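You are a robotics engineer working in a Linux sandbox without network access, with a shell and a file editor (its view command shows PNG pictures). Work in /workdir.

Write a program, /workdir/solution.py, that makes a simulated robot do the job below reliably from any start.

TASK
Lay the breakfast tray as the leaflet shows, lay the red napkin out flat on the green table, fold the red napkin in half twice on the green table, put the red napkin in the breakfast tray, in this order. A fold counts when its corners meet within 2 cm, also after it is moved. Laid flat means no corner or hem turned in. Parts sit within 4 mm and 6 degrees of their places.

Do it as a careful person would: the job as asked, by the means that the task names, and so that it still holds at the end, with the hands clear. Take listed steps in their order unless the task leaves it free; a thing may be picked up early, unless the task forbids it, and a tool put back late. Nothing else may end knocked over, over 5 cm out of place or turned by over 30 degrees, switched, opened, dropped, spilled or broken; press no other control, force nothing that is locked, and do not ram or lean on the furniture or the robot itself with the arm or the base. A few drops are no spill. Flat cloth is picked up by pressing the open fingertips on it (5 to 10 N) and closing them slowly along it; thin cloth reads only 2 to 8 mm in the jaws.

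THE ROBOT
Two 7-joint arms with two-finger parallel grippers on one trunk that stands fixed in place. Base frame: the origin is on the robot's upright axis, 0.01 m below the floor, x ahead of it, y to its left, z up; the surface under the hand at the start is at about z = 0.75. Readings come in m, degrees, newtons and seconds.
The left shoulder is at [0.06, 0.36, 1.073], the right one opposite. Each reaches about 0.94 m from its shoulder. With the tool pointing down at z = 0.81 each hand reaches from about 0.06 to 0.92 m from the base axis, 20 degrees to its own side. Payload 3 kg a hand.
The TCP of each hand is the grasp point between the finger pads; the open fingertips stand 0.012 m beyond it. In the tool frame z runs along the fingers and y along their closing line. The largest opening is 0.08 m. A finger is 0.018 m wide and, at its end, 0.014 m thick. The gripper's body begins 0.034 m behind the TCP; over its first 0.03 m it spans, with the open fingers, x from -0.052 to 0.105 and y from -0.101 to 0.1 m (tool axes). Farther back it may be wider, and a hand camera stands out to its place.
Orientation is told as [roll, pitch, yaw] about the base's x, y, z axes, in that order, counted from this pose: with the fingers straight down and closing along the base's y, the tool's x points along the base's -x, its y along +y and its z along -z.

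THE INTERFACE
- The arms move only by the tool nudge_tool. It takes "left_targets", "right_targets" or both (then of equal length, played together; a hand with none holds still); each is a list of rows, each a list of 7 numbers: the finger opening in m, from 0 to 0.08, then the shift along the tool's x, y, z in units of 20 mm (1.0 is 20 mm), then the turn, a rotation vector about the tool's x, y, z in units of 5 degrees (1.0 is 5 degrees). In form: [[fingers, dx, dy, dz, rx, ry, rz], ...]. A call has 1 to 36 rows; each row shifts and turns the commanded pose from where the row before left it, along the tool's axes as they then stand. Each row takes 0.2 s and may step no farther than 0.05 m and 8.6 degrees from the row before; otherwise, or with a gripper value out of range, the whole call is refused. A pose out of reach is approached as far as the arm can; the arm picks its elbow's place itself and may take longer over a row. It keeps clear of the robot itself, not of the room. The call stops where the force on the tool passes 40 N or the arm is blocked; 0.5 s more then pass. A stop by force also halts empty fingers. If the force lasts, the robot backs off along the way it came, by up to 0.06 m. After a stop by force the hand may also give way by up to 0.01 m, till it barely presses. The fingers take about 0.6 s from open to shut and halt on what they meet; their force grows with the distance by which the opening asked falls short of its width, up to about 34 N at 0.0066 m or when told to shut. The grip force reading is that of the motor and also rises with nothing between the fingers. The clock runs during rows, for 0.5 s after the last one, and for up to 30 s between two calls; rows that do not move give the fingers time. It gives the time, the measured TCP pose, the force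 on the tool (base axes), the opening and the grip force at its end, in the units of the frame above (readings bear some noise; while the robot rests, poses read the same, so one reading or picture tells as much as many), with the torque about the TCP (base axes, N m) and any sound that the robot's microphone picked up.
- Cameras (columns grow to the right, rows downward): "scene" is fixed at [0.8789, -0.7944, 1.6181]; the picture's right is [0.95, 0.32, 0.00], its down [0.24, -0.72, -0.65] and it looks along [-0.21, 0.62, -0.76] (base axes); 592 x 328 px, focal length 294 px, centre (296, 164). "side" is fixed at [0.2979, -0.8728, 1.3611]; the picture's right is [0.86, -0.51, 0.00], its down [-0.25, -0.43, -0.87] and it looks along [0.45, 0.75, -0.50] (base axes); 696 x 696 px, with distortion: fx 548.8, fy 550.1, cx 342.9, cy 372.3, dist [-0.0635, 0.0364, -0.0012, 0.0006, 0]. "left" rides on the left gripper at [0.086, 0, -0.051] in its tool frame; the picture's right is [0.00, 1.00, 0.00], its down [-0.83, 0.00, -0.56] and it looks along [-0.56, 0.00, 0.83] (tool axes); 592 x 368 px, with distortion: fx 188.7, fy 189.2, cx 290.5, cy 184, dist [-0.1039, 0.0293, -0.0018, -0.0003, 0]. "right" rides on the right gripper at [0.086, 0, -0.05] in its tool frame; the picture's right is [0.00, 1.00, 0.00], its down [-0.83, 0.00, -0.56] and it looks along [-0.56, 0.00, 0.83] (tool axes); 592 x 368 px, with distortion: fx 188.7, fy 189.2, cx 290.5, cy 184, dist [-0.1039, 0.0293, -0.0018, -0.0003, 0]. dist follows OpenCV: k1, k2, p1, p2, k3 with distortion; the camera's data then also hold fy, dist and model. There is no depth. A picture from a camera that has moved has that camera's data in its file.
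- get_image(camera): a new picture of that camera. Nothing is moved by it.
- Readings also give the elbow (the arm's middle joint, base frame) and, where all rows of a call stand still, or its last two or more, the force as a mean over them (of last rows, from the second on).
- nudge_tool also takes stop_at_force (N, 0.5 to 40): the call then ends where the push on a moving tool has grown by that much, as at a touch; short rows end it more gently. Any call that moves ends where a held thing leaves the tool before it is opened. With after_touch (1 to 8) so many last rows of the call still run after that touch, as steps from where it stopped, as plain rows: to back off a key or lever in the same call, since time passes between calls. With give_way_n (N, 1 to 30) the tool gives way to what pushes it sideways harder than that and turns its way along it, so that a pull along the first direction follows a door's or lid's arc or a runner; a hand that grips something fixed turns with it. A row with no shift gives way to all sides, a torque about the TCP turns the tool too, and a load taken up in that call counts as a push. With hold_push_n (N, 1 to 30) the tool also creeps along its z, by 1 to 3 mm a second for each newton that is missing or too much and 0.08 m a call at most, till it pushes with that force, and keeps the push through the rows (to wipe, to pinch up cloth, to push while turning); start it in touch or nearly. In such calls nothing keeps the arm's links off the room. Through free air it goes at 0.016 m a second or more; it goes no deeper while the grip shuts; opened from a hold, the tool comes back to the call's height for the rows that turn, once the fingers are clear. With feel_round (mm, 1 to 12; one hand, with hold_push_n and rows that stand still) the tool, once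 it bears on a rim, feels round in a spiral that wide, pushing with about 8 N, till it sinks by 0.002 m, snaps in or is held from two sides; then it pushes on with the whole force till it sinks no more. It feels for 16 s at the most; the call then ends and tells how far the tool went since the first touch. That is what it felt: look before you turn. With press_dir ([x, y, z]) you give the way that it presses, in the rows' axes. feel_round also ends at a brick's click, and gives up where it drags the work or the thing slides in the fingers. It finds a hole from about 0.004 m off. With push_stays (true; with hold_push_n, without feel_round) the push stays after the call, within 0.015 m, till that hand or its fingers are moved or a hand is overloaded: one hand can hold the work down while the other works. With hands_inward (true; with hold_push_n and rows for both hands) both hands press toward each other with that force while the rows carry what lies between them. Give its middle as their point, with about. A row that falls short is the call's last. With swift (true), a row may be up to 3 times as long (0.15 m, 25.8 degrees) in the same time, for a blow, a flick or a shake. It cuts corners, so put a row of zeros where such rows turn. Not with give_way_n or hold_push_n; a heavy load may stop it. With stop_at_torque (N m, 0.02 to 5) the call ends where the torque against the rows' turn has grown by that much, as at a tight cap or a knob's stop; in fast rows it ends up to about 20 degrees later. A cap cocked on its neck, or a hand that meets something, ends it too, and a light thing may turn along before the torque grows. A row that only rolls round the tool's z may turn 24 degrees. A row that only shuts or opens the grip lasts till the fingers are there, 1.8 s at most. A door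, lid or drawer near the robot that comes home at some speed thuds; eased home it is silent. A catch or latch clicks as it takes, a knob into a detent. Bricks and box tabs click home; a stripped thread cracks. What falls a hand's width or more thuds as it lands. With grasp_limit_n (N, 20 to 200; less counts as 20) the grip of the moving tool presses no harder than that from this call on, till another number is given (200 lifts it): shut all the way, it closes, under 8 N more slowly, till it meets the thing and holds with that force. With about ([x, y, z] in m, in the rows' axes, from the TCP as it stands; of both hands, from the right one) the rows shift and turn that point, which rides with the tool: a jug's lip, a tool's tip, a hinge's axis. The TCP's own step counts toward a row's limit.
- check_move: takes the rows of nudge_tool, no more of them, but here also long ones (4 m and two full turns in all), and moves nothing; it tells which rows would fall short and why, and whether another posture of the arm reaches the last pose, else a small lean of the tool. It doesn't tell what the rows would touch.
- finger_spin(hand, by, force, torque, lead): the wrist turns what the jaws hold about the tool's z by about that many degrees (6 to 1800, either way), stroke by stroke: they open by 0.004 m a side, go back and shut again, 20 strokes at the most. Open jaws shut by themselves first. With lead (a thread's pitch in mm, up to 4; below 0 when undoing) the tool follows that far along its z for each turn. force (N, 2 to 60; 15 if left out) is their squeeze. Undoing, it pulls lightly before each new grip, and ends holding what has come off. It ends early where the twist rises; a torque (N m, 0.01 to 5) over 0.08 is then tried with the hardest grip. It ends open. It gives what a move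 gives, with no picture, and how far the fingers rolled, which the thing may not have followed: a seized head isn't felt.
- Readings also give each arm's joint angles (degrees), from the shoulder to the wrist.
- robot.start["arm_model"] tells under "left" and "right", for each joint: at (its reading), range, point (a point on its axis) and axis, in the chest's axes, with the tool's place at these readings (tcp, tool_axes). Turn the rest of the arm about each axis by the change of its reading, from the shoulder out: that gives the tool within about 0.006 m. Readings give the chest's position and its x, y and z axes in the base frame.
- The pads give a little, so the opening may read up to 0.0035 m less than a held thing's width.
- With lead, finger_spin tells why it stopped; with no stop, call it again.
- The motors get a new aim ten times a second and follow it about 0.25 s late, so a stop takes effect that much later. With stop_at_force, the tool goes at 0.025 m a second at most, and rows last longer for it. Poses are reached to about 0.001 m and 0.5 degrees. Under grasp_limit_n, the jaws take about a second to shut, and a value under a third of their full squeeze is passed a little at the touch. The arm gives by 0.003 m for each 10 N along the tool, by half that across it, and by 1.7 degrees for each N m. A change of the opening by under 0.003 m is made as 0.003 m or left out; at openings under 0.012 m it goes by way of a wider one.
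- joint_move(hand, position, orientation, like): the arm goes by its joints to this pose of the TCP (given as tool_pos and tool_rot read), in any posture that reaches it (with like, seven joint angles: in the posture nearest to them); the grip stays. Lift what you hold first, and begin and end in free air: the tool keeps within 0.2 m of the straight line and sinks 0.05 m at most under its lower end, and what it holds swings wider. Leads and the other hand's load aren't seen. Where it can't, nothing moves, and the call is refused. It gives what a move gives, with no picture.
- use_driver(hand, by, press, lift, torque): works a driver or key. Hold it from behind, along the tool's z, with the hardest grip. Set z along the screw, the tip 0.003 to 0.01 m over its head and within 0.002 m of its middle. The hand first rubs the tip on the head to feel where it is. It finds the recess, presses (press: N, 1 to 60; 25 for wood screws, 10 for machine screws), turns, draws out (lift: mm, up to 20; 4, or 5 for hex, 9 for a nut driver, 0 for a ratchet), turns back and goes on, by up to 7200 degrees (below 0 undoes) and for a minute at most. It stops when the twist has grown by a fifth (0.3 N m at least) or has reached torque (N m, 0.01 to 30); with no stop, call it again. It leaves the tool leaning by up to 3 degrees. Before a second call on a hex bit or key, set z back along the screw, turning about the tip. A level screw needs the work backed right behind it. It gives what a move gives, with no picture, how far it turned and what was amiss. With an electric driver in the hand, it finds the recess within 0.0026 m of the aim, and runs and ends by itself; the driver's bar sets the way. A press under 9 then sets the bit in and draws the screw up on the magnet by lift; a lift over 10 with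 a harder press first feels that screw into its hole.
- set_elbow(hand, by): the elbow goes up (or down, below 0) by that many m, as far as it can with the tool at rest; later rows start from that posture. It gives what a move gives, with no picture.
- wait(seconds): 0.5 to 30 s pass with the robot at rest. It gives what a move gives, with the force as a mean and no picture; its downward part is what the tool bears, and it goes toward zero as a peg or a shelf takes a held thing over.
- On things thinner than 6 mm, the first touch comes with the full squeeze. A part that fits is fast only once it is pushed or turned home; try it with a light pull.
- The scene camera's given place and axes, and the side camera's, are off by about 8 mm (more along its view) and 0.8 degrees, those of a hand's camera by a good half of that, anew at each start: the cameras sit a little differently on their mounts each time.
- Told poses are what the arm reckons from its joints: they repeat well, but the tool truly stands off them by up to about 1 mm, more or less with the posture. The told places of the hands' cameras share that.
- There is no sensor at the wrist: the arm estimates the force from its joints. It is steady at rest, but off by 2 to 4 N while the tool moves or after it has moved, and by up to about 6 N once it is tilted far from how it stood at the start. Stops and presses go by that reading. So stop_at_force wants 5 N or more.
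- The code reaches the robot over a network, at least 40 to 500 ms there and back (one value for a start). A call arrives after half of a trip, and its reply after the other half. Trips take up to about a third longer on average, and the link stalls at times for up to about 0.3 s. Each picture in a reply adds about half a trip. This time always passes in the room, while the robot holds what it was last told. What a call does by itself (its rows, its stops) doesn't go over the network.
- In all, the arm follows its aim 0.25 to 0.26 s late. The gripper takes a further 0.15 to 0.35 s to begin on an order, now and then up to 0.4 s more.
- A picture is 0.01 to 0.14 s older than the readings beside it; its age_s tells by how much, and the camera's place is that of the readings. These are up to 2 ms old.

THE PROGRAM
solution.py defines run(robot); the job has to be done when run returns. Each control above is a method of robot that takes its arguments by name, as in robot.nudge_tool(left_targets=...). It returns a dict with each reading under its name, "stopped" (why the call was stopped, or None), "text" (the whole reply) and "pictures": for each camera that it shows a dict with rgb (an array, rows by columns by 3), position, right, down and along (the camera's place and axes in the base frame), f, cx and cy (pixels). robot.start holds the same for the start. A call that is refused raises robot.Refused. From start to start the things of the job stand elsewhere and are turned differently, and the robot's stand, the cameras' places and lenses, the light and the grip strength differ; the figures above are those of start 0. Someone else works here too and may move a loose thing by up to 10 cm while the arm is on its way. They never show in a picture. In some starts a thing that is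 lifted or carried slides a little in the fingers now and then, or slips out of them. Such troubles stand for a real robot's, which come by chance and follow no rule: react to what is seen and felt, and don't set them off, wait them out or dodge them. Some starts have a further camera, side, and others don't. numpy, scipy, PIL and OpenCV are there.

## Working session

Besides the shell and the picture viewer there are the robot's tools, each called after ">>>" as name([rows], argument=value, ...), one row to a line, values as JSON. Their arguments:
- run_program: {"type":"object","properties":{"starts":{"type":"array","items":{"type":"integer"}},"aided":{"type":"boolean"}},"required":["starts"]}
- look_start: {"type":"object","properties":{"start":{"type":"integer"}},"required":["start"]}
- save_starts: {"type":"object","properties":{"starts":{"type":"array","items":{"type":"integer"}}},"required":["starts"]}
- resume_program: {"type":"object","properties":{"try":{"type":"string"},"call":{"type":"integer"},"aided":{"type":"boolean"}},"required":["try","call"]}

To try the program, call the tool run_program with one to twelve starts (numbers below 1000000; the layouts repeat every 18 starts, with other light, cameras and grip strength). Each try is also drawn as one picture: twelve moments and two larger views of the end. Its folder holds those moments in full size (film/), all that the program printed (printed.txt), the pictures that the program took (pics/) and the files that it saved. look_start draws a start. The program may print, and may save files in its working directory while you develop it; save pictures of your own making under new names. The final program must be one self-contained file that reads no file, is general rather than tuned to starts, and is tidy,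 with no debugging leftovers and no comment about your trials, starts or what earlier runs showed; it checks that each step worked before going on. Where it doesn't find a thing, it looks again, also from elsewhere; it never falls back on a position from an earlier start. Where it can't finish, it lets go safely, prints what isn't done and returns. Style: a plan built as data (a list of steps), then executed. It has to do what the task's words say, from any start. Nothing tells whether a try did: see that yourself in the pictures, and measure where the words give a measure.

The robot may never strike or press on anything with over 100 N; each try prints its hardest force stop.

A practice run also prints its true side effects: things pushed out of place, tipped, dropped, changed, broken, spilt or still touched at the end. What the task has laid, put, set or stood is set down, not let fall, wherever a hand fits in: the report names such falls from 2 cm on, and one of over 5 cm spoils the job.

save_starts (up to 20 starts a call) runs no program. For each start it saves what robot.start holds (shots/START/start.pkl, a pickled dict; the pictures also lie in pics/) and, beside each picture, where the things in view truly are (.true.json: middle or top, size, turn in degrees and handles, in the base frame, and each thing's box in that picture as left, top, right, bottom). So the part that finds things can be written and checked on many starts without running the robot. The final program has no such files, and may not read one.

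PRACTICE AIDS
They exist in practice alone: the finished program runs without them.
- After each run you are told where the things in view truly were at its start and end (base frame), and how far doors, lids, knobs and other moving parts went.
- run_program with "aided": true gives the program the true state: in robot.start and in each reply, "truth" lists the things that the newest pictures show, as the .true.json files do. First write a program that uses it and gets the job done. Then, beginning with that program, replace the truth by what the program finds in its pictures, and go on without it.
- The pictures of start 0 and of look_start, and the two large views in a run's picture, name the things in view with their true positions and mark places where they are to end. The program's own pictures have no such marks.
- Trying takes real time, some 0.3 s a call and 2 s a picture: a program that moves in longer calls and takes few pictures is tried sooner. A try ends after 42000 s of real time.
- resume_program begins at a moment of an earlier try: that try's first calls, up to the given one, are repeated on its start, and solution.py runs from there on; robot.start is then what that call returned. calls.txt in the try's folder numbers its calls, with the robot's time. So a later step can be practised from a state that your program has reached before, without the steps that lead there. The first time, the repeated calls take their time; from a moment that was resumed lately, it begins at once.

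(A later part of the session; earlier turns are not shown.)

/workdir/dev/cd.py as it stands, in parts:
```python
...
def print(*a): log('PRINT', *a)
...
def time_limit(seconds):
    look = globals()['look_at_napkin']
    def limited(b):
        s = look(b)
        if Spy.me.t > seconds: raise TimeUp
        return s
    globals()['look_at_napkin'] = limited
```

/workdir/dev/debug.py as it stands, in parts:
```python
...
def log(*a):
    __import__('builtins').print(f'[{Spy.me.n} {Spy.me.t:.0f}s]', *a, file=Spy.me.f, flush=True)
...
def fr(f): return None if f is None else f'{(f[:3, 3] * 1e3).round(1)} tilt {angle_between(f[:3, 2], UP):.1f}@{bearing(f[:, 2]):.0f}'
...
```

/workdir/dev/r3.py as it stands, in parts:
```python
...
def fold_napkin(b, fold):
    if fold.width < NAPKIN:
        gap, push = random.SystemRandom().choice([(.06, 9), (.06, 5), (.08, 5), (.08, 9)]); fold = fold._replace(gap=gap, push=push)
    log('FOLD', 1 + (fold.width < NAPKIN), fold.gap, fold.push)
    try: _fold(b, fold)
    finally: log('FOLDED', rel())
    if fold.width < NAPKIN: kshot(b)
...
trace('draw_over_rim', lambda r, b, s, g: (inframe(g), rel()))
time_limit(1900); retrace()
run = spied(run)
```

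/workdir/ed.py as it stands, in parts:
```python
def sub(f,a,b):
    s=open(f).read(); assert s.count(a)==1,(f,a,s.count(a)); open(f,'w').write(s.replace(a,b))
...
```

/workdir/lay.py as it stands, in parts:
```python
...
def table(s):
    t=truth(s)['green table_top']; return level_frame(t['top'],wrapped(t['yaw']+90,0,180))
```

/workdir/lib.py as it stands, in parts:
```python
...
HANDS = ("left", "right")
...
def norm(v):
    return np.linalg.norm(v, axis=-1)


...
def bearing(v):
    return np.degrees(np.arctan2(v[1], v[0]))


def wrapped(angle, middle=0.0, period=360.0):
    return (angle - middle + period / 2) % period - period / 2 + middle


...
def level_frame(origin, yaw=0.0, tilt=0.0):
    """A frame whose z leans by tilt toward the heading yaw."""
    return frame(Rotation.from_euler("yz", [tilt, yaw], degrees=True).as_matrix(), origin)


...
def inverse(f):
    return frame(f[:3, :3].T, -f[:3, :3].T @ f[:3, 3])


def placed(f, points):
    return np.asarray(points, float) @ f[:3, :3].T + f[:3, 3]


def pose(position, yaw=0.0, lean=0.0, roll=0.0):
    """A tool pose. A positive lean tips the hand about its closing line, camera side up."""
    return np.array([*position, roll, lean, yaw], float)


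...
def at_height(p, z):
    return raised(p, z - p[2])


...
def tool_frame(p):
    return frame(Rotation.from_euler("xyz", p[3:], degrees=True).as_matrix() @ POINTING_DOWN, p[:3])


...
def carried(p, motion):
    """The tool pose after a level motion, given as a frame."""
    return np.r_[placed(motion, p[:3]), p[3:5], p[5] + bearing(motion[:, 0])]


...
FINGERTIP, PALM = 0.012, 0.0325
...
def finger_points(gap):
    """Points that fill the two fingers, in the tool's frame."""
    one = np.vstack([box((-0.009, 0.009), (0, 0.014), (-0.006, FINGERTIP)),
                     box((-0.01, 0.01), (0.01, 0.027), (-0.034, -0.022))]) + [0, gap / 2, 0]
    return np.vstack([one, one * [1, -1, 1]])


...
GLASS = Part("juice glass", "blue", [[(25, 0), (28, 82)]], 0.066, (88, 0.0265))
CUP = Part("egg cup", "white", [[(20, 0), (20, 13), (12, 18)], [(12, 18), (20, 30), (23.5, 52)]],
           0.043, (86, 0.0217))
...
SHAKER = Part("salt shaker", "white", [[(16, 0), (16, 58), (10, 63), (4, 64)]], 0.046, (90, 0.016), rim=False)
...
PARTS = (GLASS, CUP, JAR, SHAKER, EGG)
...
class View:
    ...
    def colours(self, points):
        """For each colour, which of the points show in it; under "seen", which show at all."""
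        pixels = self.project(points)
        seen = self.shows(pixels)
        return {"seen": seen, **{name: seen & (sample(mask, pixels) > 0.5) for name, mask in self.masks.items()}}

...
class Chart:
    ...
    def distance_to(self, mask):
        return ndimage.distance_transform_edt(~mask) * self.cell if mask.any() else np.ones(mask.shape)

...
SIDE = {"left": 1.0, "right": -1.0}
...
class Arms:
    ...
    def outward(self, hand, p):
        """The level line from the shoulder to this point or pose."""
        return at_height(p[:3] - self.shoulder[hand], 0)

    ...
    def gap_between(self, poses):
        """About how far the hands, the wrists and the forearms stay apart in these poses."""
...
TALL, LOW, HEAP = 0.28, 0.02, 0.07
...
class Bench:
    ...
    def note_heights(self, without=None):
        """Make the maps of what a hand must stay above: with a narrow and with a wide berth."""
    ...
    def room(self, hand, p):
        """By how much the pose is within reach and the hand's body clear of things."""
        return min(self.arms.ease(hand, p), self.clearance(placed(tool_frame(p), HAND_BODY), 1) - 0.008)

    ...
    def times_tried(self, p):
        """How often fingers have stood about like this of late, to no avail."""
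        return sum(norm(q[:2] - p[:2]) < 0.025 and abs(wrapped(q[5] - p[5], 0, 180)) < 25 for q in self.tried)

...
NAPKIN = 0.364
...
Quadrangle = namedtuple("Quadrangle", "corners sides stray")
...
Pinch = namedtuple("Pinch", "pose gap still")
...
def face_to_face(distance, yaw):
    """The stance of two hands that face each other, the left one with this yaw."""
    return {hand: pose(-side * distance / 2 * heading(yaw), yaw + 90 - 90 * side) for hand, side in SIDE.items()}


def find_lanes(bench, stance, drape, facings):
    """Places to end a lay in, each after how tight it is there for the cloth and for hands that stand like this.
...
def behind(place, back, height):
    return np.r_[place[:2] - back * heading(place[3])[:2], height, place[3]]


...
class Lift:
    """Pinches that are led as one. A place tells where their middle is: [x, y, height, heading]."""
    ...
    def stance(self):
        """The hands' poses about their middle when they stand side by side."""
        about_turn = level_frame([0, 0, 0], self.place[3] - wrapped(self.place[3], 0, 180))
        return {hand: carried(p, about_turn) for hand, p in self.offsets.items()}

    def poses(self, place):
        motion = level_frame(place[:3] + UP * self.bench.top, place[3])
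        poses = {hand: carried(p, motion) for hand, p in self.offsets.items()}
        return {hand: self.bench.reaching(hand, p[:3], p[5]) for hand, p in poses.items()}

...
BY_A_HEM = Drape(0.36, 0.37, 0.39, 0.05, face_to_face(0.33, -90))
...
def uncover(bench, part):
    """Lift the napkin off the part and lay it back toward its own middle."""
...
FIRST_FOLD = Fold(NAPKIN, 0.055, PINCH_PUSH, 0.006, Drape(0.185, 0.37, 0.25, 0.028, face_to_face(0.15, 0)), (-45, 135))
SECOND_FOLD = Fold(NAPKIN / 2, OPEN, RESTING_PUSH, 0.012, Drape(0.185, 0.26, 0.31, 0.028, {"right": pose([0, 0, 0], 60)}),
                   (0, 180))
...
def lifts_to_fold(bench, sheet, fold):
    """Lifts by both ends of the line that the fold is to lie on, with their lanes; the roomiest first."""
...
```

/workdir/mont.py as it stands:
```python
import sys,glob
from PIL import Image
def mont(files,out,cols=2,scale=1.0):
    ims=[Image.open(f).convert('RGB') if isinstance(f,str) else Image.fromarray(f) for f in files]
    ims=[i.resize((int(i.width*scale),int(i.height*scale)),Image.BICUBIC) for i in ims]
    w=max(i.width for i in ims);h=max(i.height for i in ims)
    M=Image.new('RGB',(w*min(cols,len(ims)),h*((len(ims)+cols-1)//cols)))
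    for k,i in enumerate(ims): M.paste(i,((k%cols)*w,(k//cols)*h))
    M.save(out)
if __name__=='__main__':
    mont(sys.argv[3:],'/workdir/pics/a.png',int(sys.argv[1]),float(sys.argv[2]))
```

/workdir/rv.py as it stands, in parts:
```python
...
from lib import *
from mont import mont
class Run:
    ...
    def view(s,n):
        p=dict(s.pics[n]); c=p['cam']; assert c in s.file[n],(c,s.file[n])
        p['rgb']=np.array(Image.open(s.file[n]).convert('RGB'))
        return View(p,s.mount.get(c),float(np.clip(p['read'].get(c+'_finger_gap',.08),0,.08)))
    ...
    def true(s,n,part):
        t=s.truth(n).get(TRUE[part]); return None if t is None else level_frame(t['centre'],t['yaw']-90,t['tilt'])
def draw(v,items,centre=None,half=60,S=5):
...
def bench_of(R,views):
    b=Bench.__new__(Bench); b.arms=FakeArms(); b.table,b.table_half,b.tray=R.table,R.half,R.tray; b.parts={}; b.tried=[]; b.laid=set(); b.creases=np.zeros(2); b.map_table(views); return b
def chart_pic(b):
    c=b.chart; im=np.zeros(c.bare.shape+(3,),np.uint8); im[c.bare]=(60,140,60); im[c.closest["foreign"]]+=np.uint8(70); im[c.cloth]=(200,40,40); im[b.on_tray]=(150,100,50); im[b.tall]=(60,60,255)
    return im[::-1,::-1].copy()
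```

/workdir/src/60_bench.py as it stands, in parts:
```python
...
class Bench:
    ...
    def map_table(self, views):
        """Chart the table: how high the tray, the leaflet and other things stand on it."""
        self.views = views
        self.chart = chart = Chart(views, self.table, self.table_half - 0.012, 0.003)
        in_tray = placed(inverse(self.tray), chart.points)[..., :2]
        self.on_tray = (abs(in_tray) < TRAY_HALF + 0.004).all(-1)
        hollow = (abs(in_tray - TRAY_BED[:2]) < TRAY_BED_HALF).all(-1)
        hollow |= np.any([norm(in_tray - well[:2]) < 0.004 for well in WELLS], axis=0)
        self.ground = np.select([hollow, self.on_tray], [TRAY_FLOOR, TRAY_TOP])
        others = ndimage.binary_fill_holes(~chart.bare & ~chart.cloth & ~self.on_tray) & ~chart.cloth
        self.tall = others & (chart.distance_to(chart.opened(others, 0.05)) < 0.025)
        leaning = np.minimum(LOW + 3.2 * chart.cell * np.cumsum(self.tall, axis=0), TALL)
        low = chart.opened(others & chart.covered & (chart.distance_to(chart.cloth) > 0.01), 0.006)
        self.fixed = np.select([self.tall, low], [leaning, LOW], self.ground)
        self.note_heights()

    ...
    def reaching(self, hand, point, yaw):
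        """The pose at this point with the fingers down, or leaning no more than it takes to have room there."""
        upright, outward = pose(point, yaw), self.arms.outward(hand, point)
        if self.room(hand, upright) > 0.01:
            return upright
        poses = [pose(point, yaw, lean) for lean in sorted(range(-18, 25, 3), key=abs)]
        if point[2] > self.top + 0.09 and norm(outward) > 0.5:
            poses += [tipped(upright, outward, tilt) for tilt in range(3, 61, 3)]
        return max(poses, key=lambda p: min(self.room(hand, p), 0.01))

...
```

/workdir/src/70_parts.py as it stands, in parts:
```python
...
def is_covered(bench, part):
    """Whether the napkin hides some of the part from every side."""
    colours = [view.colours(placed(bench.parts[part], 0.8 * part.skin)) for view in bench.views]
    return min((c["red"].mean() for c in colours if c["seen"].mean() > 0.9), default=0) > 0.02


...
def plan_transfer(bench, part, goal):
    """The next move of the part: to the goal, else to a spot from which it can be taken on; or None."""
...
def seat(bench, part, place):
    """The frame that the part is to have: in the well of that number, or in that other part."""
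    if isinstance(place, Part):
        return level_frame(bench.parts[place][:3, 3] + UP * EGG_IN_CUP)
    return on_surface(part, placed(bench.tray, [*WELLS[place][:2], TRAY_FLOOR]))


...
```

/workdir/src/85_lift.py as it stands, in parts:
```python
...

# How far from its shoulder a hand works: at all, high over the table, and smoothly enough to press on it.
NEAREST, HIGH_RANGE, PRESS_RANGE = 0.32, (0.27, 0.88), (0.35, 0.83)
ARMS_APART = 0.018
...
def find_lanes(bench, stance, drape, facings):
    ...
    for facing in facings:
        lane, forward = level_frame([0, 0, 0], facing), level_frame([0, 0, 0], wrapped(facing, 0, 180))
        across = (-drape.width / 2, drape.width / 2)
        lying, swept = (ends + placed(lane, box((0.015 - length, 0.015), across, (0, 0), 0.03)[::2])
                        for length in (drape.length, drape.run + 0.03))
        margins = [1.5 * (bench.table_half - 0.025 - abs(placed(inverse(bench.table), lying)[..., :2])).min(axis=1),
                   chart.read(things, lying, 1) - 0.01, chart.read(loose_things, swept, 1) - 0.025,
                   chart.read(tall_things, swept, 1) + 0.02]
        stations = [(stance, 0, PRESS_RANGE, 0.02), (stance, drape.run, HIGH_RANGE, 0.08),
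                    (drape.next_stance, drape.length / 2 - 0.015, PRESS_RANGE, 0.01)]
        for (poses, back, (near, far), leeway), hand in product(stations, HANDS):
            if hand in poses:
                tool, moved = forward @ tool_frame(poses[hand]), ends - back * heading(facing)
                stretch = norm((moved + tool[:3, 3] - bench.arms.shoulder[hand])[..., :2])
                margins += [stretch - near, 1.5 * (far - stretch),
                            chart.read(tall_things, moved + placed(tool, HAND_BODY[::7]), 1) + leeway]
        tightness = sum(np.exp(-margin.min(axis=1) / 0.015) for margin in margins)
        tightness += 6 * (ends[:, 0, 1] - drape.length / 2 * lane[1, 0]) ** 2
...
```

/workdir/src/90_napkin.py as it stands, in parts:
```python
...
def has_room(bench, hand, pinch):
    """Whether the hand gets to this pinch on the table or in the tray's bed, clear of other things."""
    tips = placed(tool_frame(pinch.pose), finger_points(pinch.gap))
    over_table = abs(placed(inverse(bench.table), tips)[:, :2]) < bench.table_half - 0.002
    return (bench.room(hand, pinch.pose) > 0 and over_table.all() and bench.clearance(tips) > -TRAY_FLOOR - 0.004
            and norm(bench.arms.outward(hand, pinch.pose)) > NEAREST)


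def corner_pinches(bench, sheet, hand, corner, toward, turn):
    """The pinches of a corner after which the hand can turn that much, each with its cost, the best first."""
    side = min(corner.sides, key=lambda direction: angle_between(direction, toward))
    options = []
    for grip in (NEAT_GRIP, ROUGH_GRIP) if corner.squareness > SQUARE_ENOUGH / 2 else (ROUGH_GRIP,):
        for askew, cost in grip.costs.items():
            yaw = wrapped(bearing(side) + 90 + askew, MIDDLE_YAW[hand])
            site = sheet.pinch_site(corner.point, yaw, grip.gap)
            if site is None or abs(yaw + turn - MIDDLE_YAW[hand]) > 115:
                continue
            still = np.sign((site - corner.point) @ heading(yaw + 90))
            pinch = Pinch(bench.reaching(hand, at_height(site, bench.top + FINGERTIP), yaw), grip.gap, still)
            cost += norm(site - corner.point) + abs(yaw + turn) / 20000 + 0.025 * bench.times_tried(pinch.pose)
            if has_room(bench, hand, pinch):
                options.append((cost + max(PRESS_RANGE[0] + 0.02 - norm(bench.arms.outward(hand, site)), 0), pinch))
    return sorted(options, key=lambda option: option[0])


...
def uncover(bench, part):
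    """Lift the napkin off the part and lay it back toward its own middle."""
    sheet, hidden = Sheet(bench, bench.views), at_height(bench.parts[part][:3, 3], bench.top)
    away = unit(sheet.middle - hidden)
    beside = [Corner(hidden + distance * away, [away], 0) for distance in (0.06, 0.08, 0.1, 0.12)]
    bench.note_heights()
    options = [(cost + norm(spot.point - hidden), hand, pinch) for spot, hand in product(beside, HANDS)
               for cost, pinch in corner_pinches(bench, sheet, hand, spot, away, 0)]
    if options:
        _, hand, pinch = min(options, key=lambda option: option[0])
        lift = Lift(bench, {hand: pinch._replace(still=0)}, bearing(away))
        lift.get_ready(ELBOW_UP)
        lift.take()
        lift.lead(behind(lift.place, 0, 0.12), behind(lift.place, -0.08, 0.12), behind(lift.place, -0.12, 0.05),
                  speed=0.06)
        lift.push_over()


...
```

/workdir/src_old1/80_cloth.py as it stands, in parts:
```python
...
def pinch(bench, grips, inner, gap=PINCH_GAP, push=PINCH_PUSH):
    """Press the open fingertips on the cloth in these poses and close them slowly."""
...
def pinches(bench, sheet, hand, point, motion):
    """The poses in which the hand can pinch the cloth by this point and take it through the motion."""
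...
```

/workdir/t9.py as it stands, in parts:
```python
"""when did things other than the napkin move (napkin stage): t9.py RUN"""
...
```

```bash
cd /workdir && cat > t1.py <<'EOF'
from rv import *
import time
np.set_printoptions(precision=2,suppress=True)
def after_tray(d):
    R=Run('runs/'+d); ks=sorted(R.pics); N=[int(f[-8:-4]) for f in sorted(glob.glob(R.d+'/top_*'))]
    b=bench_of(R,[R.view(k) for k in [k for k in ks if k<N[0]-1][-6:-2]]); b.arms.can_follow=lambda p:True
    b.parts={p:R.true(N[0],p) for p in PARTS}; return R,b
class Fake:
    def __init__(s,f,l,w):
        c=placed(f,[[l/2,w/2,0],[-l/2,w/2,0],[-l/2,-w/2,0],[l/2,-w/2,0]]); s.c=c; s.edge=np.vstack([np.linspace(a,b,50) for a,b in zip(c,np.roll(c,-1,0))]); s.f=f
    def quadrangle(s,facing):
        k=int(round(wrapped(facing-bearing(s.f[:,0]))/90)); c=np.roll(s.c,-k,0); return Quadrangle(c,norm(np.roll(c,-1,0)-c),0)
if __name__=='__main__':
  for d in '034_start1 034_start2 034_start3 042_start4 042_start5 034_start7 034_start8 042_start9 042_start10 034_start11 042_start12 042_start13 032_start14 032_start16 034_start17'.split():
    R,b=after_tray(d); yaw=bearing(b.table[:,0]); T=lambda l:f'{(placed(inverse(b.table),l[1][:3])[:2]*100).round().astype(int)}{l[0]:.1f}'
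    st={hand: pose([0, 0.12 * SIDE[hand], 0]) for hand in HANDS}; out=[]
    for w in (0,180):
        l=find_lanes(b,st,BY_A_HEM,[yaw+w])[0]; lane=l[1]; out.append(T(l))
        o=list(lifts_to_fold(b,Fake(level_frame(at_height(behind(lane,.165,0)[:3],b.top),lane[3]),NAPKIN,NAPKIN),FIRST_FOLD)); out.append(f'n{len(o)}')
    if o:
        lift,lane=o[0]; out.append('F1 '+T(find_lanes(b,lift.stance(),FIRST_FOLD.drape,[lane[3]])[0])+f'@{lane[3]-yaw:.0f}'); b.creases=np.r_[lane[3],0]; ns=[]
        for turn,dx,dy in ((0,0,0),(8,0,0),(-8,0,0),(0,.02,0),(0,-.02,0),(0,0,.02),(0,0,-.02)):
            o=list(lifts_to_fold(b,Fake(level_frame(at_height(behind(lane,.078,0)[:3]+[dx,dy,0],b.top),lane[3]+turn),NAPKIN/2,NAPKIN),SECOND_FOLD)); ns.append(len(o))
            if o and len(ns)==1: out.append('F2 '+T(find_lanes(b,o[0][0].stance(),SECOND_FOLD.drape,[o[0][1][3]])[0])+f'@{o[0][1][3]-yaw:.0f}')
        out.append(str(ns))
    print(d[9:],b.table[:2,3],round(yaw),*out,flush=True)
EOF
OMP_NUM_THREADS=1 timeout 560 python3 t1.py
```

```text
1 [ 0.66 -0.17] 12 [ 4 16]1.3 n6 [-17  22]0.8 n6 F1 [-12  27]0.0@135 F2 [-16  18]0.0@180 [6, 6, 6, 6, 6, 6, 6]
2 [0.73 0.05] 10 [3 7]5.6 n6 [-31   7]6.0 n6 F1 [-16  17]4.7@135 F2 [-11  -5]1.6@0 [5, 5, 5, 4, 5, 5, 5]
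3 [ 0.6  -0.07] 3 [4 9]1.0 n6 [-16  19]0.7 n6 F1 [-13  19]0.0@135 F2 [-4  8]0.0@0 [5, 5, 5, 5, 5, 5, 5]
4 [ 0.75 -0.03] -6 [5 6]0.2 n6 [-30   7]0.4 n6 F1 [-5  5]0.2@-45 F2 [-8  3]0.0@0 [6, 6, 6, 6, 6, 6, 6]
5 [ 0.67 -0.15] -12 [ 4 10]0.2 n6 [-30  13]0.5 n6 F1 [-4  9]0.1@-45 F2 [-7 11]0.0@0 [6, 6, 6, 6, 6, 6, 6]
7 [ 0.66 -0.13] 2 [ 4 12]0.4 n6 [-30  14]1.1 n6 F1 [-14  21]0.1@135 F2 [-4 14]0.0@0 [6, 6, 6, 6, 6, 6, 6]
8 [ 0.65 -0.12] -5 [ 5 11]0.1 n6 [-28  12]0.2 n6 F1 [-4  3]0.0@-45 F2 [-4 11]0.0@0 [6, 6, 6, 6, 6, 6, 6]
9 [ 0.65 -0.06] 4 [5 9]0.2 n6 [-30   7]1.4 n6 F1 [-2  4]0.0@-45 F2 [-4  8]0.0@0 [6, 6, 6, 6, 6, 6, 6]
10 [ 0.56 -0.14] -2 [ 4 13]1.0 n6 [-17  25]4.3 n6 F1 [-15  28]0.1@135 F2 [-4 13]0.1@0 [5, 5, 5, 5, 5, 5, 5]
11 [ 0.73 -0.09] 6 [ 5 10]0.1 n6 [-29  11]0.3 n6 F1 [-3  7]0.0@-45 F2 [-6 10]0.0@0 [6, 6, 6, 5, 6, 6, 6]
12 [ 0.62 -0.05] 4 [4 6]0.5 n6 [-17  19]1.6 n6 F1 [-3  3]0.1@-45 F2 [-5  7]0.0@0 [5, 5, 5, 5, 5, 5, 5]
13 [0.72 0.07] 4 [5 5]0.3 n6 [-29   5]0.5 n6 F1 [-3  3]0.2@-45 F2 [-9  1]0.0@0 [6, 3, 6, 0, 6, 3, 5]
14 [ 0.78 -0.07] 2 [5 8]0.2 n6 [-30   8]0.3 n6 F1 [-5  9]0.3@-45 F2 [-7  8]0.0@0 [5, 3, 6, 3, 6, 5, 6]
16 [ 0.61 -0.27] -5 [ 5 17]2.0 n6 [-15  25]0.4 n6 F1 [-14  28]0.0@135 F2 [-12  27]0.0@180 [6, 6, 6, 6, 6, 6, 6]
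17 [0.76 0.07] 8 [3 3]0.9 n6 [-30   3]1.3 n6 F1 [-4  2]0.2@-45 F2 [-10   1]0.0@0 [3, 0, 3, 0, 5, 0, 6]
```

```bash
cd /workdir && cat > t2.py <<'EOF'
from rv import *
import time
np.set_printoptions(precision=3,suppress=True)
for d in '009_start0 008_start0 042_start1 042_start2 042_start3 042_start4 042_start5 042_start6 034_start7 034_start8 042_start9 042_start10 034_start11 042_start12 042_start13 032_start14 009_start15 032_start16 034_start17'.split():
    try: R=Run('runs/'+d)
    except Exception as e: print(d,e); continue
    ks=[k for k in sorted(R.pics) if R.pics[k]['cam'] in HANDS and R.pics[k]['position'][2]>R.table[2,3]+.36][:6]
    V=[R.view(k) for k in ks]; out=[]
    for p in PARTS:
        w=R.true(ks[-1],p)
        if w is None: continue
        cs=[v.colours(placed(w,.8*p.skin)) for v in V]; out.append(round(float(min((c['red'].mean() for c in cs if c['seen'].mean()>.9),default=-1)),3))
    print(d,len(V),out)
EOF
OMP_NUM_THREADS=1 python3 t2.py
```

```text
009_start0 6 [0.0, 0.181, 0.0, 0.0, 0.0]
008_start0 6 [0.0, 0.347, 0.0, 0.0, 0.0]
042_start1 6 [0.0, 0.0, 0.0, 0.0, 0.0]
042_start2 6 [0.0, 0.0, 0.0, 0.0, 0.0]
042_start3 6 [0.0, 0.0, 0.0, 0.0, 0.0]
042_start4 6 [0.0, 0.0, 0.0, 0.0, 0.0]
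042_start5 6 [0.0, 0.0, 0.0, 0.0, 0.0]
042_start6 6 [0.0, 0.0, 0.0, 0.0, 0.0]
034_start7 6 [0.0, 0.0, 0.0, 0.0, 0.0]
034_start8 6 [0.0, 0.0, 0.0, 0.0, 0.0]
042_start9 6 [0.0, 0.0, 0.0, 0.0, 0.0]
042_start10 6 [0.0, 0.0, 0.0, 0.0, 0.0]
034_start11 6 [0.0, 0.0, 0.0, 0.0, 0.0]
042_start12 6 [0.0, 0.0, 0.0, 0.0, 0.0]
042_start13 6 [0.0, 0.0, 0.0, 0.0, 0.0]
032_start14 6 [0.0, 0.0, 0.0, 0.0, 0.0]
009_start15 6 [0.0, 0.0, 0.0, 0.0, 0.0]
032_start16 6 [0.0, 0.0, 0.0, 0.0, 0.0]
034_start17 6 [0.0, 0.0, 0.0, 0.0, 0.0]
```

```bash
cd /workdir && cat > t3.py <<'EOF'
from t1 import *
ims=[]
for d in '034_start2 042_start2 042_start13 034_start17 042_start10'.split():
    R,b=after_tray(d); yaw=bearing(b.table[:,0]); b.note_heights()
    im=chart_pic(b); im[(b.fixed==LOW)[::-1,::-1]]=255; ims.append(cv2.resize(im,(320,226)))
    if d in('034_start2','042_start10'): continue
    st=face_to_face(.33,-90)
    for tg,lane in find_lanes(b,st,FIRST_FOLD.drape,yaw+np.array([-45,135]))[:4]:
        b.creases=np.r_[lane[3],0]; out=[]
        for turn,dx,dy in ((0,0,0),(8,0,0),(0,.02,0),(0,0,.02)):
            f=level_frame(at_height(behind(lane,.078,0)[:3]+[dx,dy,0],b.top+FINGERTIP),wrapped(lane[3],0,180)+turn)
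            P={h:carried(p,f) for h,p in face_to_face(.153,0).items()}
            l=Lift(b,{h:Pinch(p,.08,0) for h,p in P.items()},wrapped(lane[3],0,180)+turn+90); Q=l.poses(behind(l.place,0,.21))
            out.append([int(1e3*x) for x in [b.room(h,P[h]) for h in HANDS]+[b.arms.gap_between(P),b.arms.gap_between(l.poses(l.place)),b.arms.gap_between(Q)]])
        print(d[9:],round(tg,2),(placed(inverse(b.table),lane[:3])[:2]*100).round(),round(lane[3]-yaw),out)
Image.fromarray(np.vstack([np.hstack(ims[:3]),np.hstack(ims[3:]+[ims[0]*0])])).save('pics/a.png')
EOF
OMP_NUM_THREADS=1 python3 t3.py
```

```text
2 5.06 [-16.  17.] 135 [[27, 20, 41, 41, 41], [27, 10, 30, 30, 30], [27, 4, 40, 21, 32], [27, 8, 43, 32, 43]]
2 5.11 [-4.  1.] -45 [[18, 36, 36, 36, 36], [18, 27, 24, 24, 24], [18, 20, 35, 35, 35], [18, 25, 38, 38, 38]]
2 5.16 [-14.  15.] 135 [[18, 12, 39, 39, 39], [18, 3, 27, 12, 19], [18, -3, 38, -10, 10], [27, 1, 41, 0, 21]]
2 5.34 [-16.  12.] 135 [[18, 38, 37, 37, 37], [18, 30, 25, 25, 25], [18, 23, 36, 36, 36], [18, 28, 39, 39, 39]]
13 0.19 [-3.  3.] -45 [[38, 9, 42, 32, 42], [38, 0, 36, 0, 21], [38, -6, 42, -41, -20], [38, -2, 42, -41, -10]]
13 0.22 [-15.  16.] 135 [[38, 6, 42, 21, 32], [38, -3, 38, -10, 10], [38, -9, 42, -41, -41], [38, -5, 42, -41, -41]]
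13 0.22 [-2.  1.] -45 [[38, 2, 42, 0, 21], [38, -7, 33, -20, 0], [38, -13, 42, -41, -41], [38, -8, 42, -41, -31]]
13 0.24 [-3.  6.] -45 [[38, -5, 42, -41, -31], [38, -15, 38, -41, -31], [38, -20, 42, -41, 39], [38, -17, 42, -41, 40]]
17 0.24 [-4.  2.] -45 [[38, -4, 39, -20, 0], [38, -13, 28, -31, -10], [38, -20, 38, -41, 35], [38, -15, 41, -41, -41]]
17 0.28 [-4.  5.] -45 [[38, -16, 42, -41, 36], [38, -26, 30, -41, -41], [38, -32, 40, -41, 35], [38, -28, 43, -41, 36]]
17 0.29 [-16.  15.] 135 [[38, -5, 41, -31, 0], [38, -15, 29, -41, -10], [38, -21, 40, -41, 35], [38, -16, 43, -41, 37]]
17 0.32 [-4. -0.] -45 [[38, 7, 36, 29, 29], [38, -2, 25, 3, 10], [38, -9, 35, -31, -10], [38, -3, 38, -10, 0]]
```

View /workdir/pics/a.png

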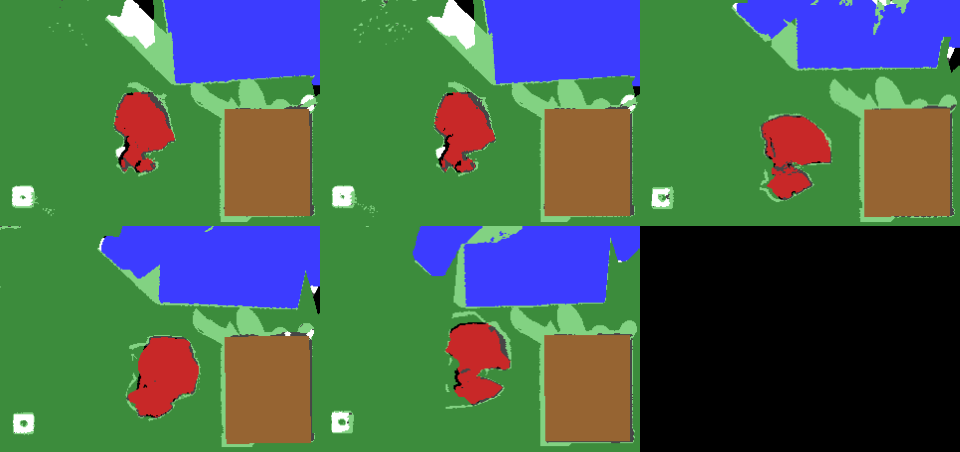

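```bash
cd /workdir && cat > /tmp/e3.py <<'EOF'
from ed import *
B='src/60_bench.py'; L='src/85_lift.py'; P='src/70_parts.py'
sub(B,"(chart.distance_to(chart.cloth) > 0.01), 0.006)","(chart.distance_to(chart.cloth) > 0.025), 0.006)")
sub(B,"if self.room(hand, upright) > 0.01:","if self.room(hand, upright) > 0.002:")
sub(B,"min(self.room(hand, p), 0.01))","min(self.room(hand, p), 0.004))")
sub(L,"""# How far from its shoulder a hand works: at all, high over the table, and smoothly enough to press on it.
NEAREST, HIGH_RANGE, PRESS_RANGE = 0.32, (0.27, 0.88), (0.35, 0.83)""","""# How far from its shoulder a hand works: high over the table, down on it, and there with room to spare.
HIGH_RANGE, LOW_RANGE, EASY_RANGE = (0.27, 0.88), (0.34, 0.83), (0.37, 0.78)""")
sub(L,"(stance, 0, PRESS_RANGE, 0.02)","(stance, 0, LOW_RANGE, 0.02)")
sub(L,"0.015, PRESS_RANGE, 0.01)","0.015, EASY_RANGE, 0.01)")
N='src/90_napkin.py'
sub(N,"> NEAREST)","> LOW_RANGE[0] - 0.02)")
sub(N,"PRESS_RANGE[0] + 0.02 -","EASY_RANGE[0] -")
sub(P,"default=0) > 0.02","default=0) > 0.04")
EOF
python3 /tmp/e3.py; ./build.sh dev/debug.py dev/cd.py dev/r3.py; sed -i "s/^  for d in '034_start1 .*'.split():/  for d in sys.argv[1:]:/; s/^import time/import time,sys/" t1.py; OMP_NUM_THREADS=1 python3 t1.py 034_start2 042_start10 042_start13 032_start14 034_start17 &
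cat > t2.py <<'EOF'
from rv import *
import time
np.set_printoptions(precision=3,suppress=True)
for d,n,part,well in (('042_start1',999,GLASS,0),('042_start6',999,GLASS,0),('042_start3',999,SHAKER,3)):
    R=Run('runs/'+d); ks=[k for k in sorted(R.pics) if R.pics[k]['cam'] in HANDS and R.pics[k]['position'][2]>R.table[2,3]+.36 and k<n][-4:]
    b=bench_of(R,[R.view(k) for k in ks]); b.parts={p:R.true(ks[-1],p) for p in PARTS}; t=time.time()
    r=plan_transfer(b,part,seat(b,part,well)); print(d,fr(b.parts[part]),r and (r.hand,round(r.cost,1),r.take,r.give,fr(r.goal)),round(time.time()-t))
EOF
OMP_NUM_THREADS=1 python3 t2.py; wait
```

```text
2 [0.73 0.05] 10 [4 5]0.6 n6 [-31   4]1.3 n6 F1 [-4  0]0.2@-45 F2 [-9  2]0.0@0 [6, 5, 6, 6, 6, 6, 6]
10 [ 0.56 -0.14] -2 [ 4 13]1.1 n6 [-18  27]4.0 n6 F1 [-15  28]0.1@135 F2 [-4 13]0.1@0 [5, 5, 5, 5, 5, 5, 5]
13 [0.72 0.07] 4 [5 5]0.3 n6 [-29   5]0.4 n6 F1 [-5  1]0.3@-45 F2 [-9  1]0.0@0 [6, 6, 6, 6, 6, 6, 6]
14 [ 0.78 -0.07] 2 [5 8]0.2 n6 [-30   8]0.3 n6 F1 [-6  7]0.4@-45 F2 [-7  8]0.0@0 [6, 6, 6, 6, 6, 6, 6]
17 [0.76 0.07] 8 [3 3]0.9 n6 [-30   3]1.3 n6 F1 [-6  0]0.6@-45 F2 [-10   1]0.0@0 [6, 4, 6, 3, 6, 3, 6]Traceback (most recent call last):
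  File "/workdir/t2.py", line 7, in <module>
    r=plan_transfer(b,part,seat(b,part,well)); print(d,fr(b.parts[part]),r and (r.hand,round(r.cost,1),r.take,r.give,fr(r.goal)),round(time.time()-t))
  File "/workdir/lib.py", line 2006, in w
    if after: log(name, after(r, *a, **k))
              ~~~^^^^^^^^^^^^^^^^^^^^^^^^^
  File "/workdir/lib.py", line 1993, in log
    __import__('builtins').print(f'[{Spy.me.n} {Spy.me.t:.0f}s]', *a, file=Spy.me.f, flush=True)
                                     ^^^^^^^^
AttributeError: 'NoneType' object has no attribute 'n'
```

```bash
cd /workdir && sed -i 's/^from mont import mont/from mont import mont\nlib.log=lambda *a:None/' rv.py && OMP_NUM_THREADS=1 python3 t2.py; cat > t3.py <<'EOF'
from rv import *
np.set_printoptions(precision=3,suppress=True)
R=Run('runs/009_start0'); ks=[k for k in sorted(R.pics) if R.pics[k]['cam'] in HANDS and R.pics[k]['position'][2]>R.table[2,3]+.36][2:6]
b=bench_of(R,[R.view(k) for k in ks]); b.parts={p:R.true(ks[-1],p) for p in PARTS}; b.parts[GLASS]=seat(b,GLASS,0)
def stop(l,*a):
    (h,p),=l.pinches.items(); print(h,p,l.place); tips=placed(tool_frame(p.pose),finger_points(p.gap))
    Image.fromarray(np.hstack([draw(v,[(tips,(255,255,0)),(at_height(behind(l.place,-.12,0)[:3],b.top)[None],(0,255,255))],p.pose[:3],80,3) for v in b.views[:2]])).save('pics/a.png'); raise SystemExit
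Lift.get_ready=stop; uncover(b,CUP)
EOF
python3 t3.py
```

```text
042_start1 [398.  50. 769.] tilt 88.0@132 ('right', np.float64(6.2), array([  0.381,   0.069,   0.77 ,   0.   ,  -2.   , 132.   ]), array([ 0.432, -0.001,  0.769,  0.   , -2.   , 30.   ]), '[410.6 -13.6 768.6] tilt 88.0@30') 2
042_start6 [894. -22. 763.] tilt 88.0@0 ('right', np.float64(19.7), array([  0.863,  -0.022,   0.769,   0.   ,  42.   , 180.   ]), array([ 0.513, -0.183,  0.769,  0.   , 42.   , 90.   ]), '[ 513.  -213.9  763.5] tilt 88.0@-90') 2
042_start3 [ 401. -487.  767.] tilt 90.0@-43 ('right', np.float64(20.0), array([  0.395,  -0.481,   0.774,   0.   , -35.   , 137.   ]), array([ 0.35 ,  0.04 ,  0.767,  0.   , 55.   , 32.8  ]), '[343.6  36.1 776. ] tilt 0.0@0') 1
left Pinch(pose=array([  0.718,   0.169,   0.761,   0.   ,  18.   , -67.377]), gap=0.06, still=0) [   0.718    0.169    0.012 -112.377]
```

View /workdir/pics/a.png

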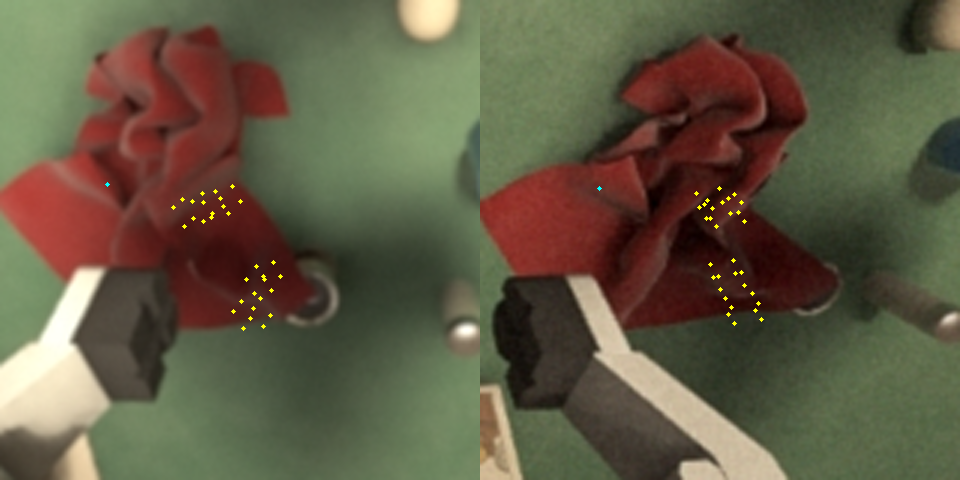

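```bash
cd /workdir && cat > /tmp/e4.py <<'EOF'
from ed import *
N='src/90_napkin.py'
sub(N,"for distance in (0.06, 0.08, 0.1, 0.12)]","for distance in (0.08, 0.1, 0.12)]")
sub(N,'''            cost += norm(site - corner.point) + abs(yaw + turn) / 20000 + 0.025 * bench.times_tried(pinch.pose)
            if has_room(bench, hand, pinch):
                options.append((cost + max(EASY_RANGE[0] - norm(bench.arms.outward(hand, site)), 0), pinch))
''','''            cost += (norm(site - corner.point) + max(EASY_RANGE[0] - norm(bench.arms.outward(hand, site)), 0)
                     + abs(yaw + turn) / 20000 + abs(pinch.pose[4]) / 600 + 0.025 * bench.times_tried(pinch.pose))
            if has_room(bench, hand, pinch):
                options.append((cost, pinch))
''')
sub('dev/r3.py',"[(.06, 9), (.06, 5), (.08, 5), (.08, 9)]","[(.08, 5), (.08, 9)]")
sub('dev/r3.py',"time_limit(1900)","""_hang = hang_by_two_corners
def hang_by_two_corners(b, l, lane, taut):
    calm = taut and random.SystemRandom().random() < .5
    if calm: l.shake = lambda s: None
    log('HANG2', 'calm' if calm else 'taut' if taut else 'slack', round(lane[3])); _hang(b, l, lane, taut)
time_limit(1900)""")
EOF
python3 /tmp/e4.py; ./build.sh dev/debug.py dev/cd.py dev/r3.py && OMP_NUM_THREADS=1 python3 mock.py | tail -3
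```

```text
[298 0s] PRINT not done: fold the napkin in half again
[298 0s] PRINT not done: put the napkin in the tray
[298 0s] END real 32
```

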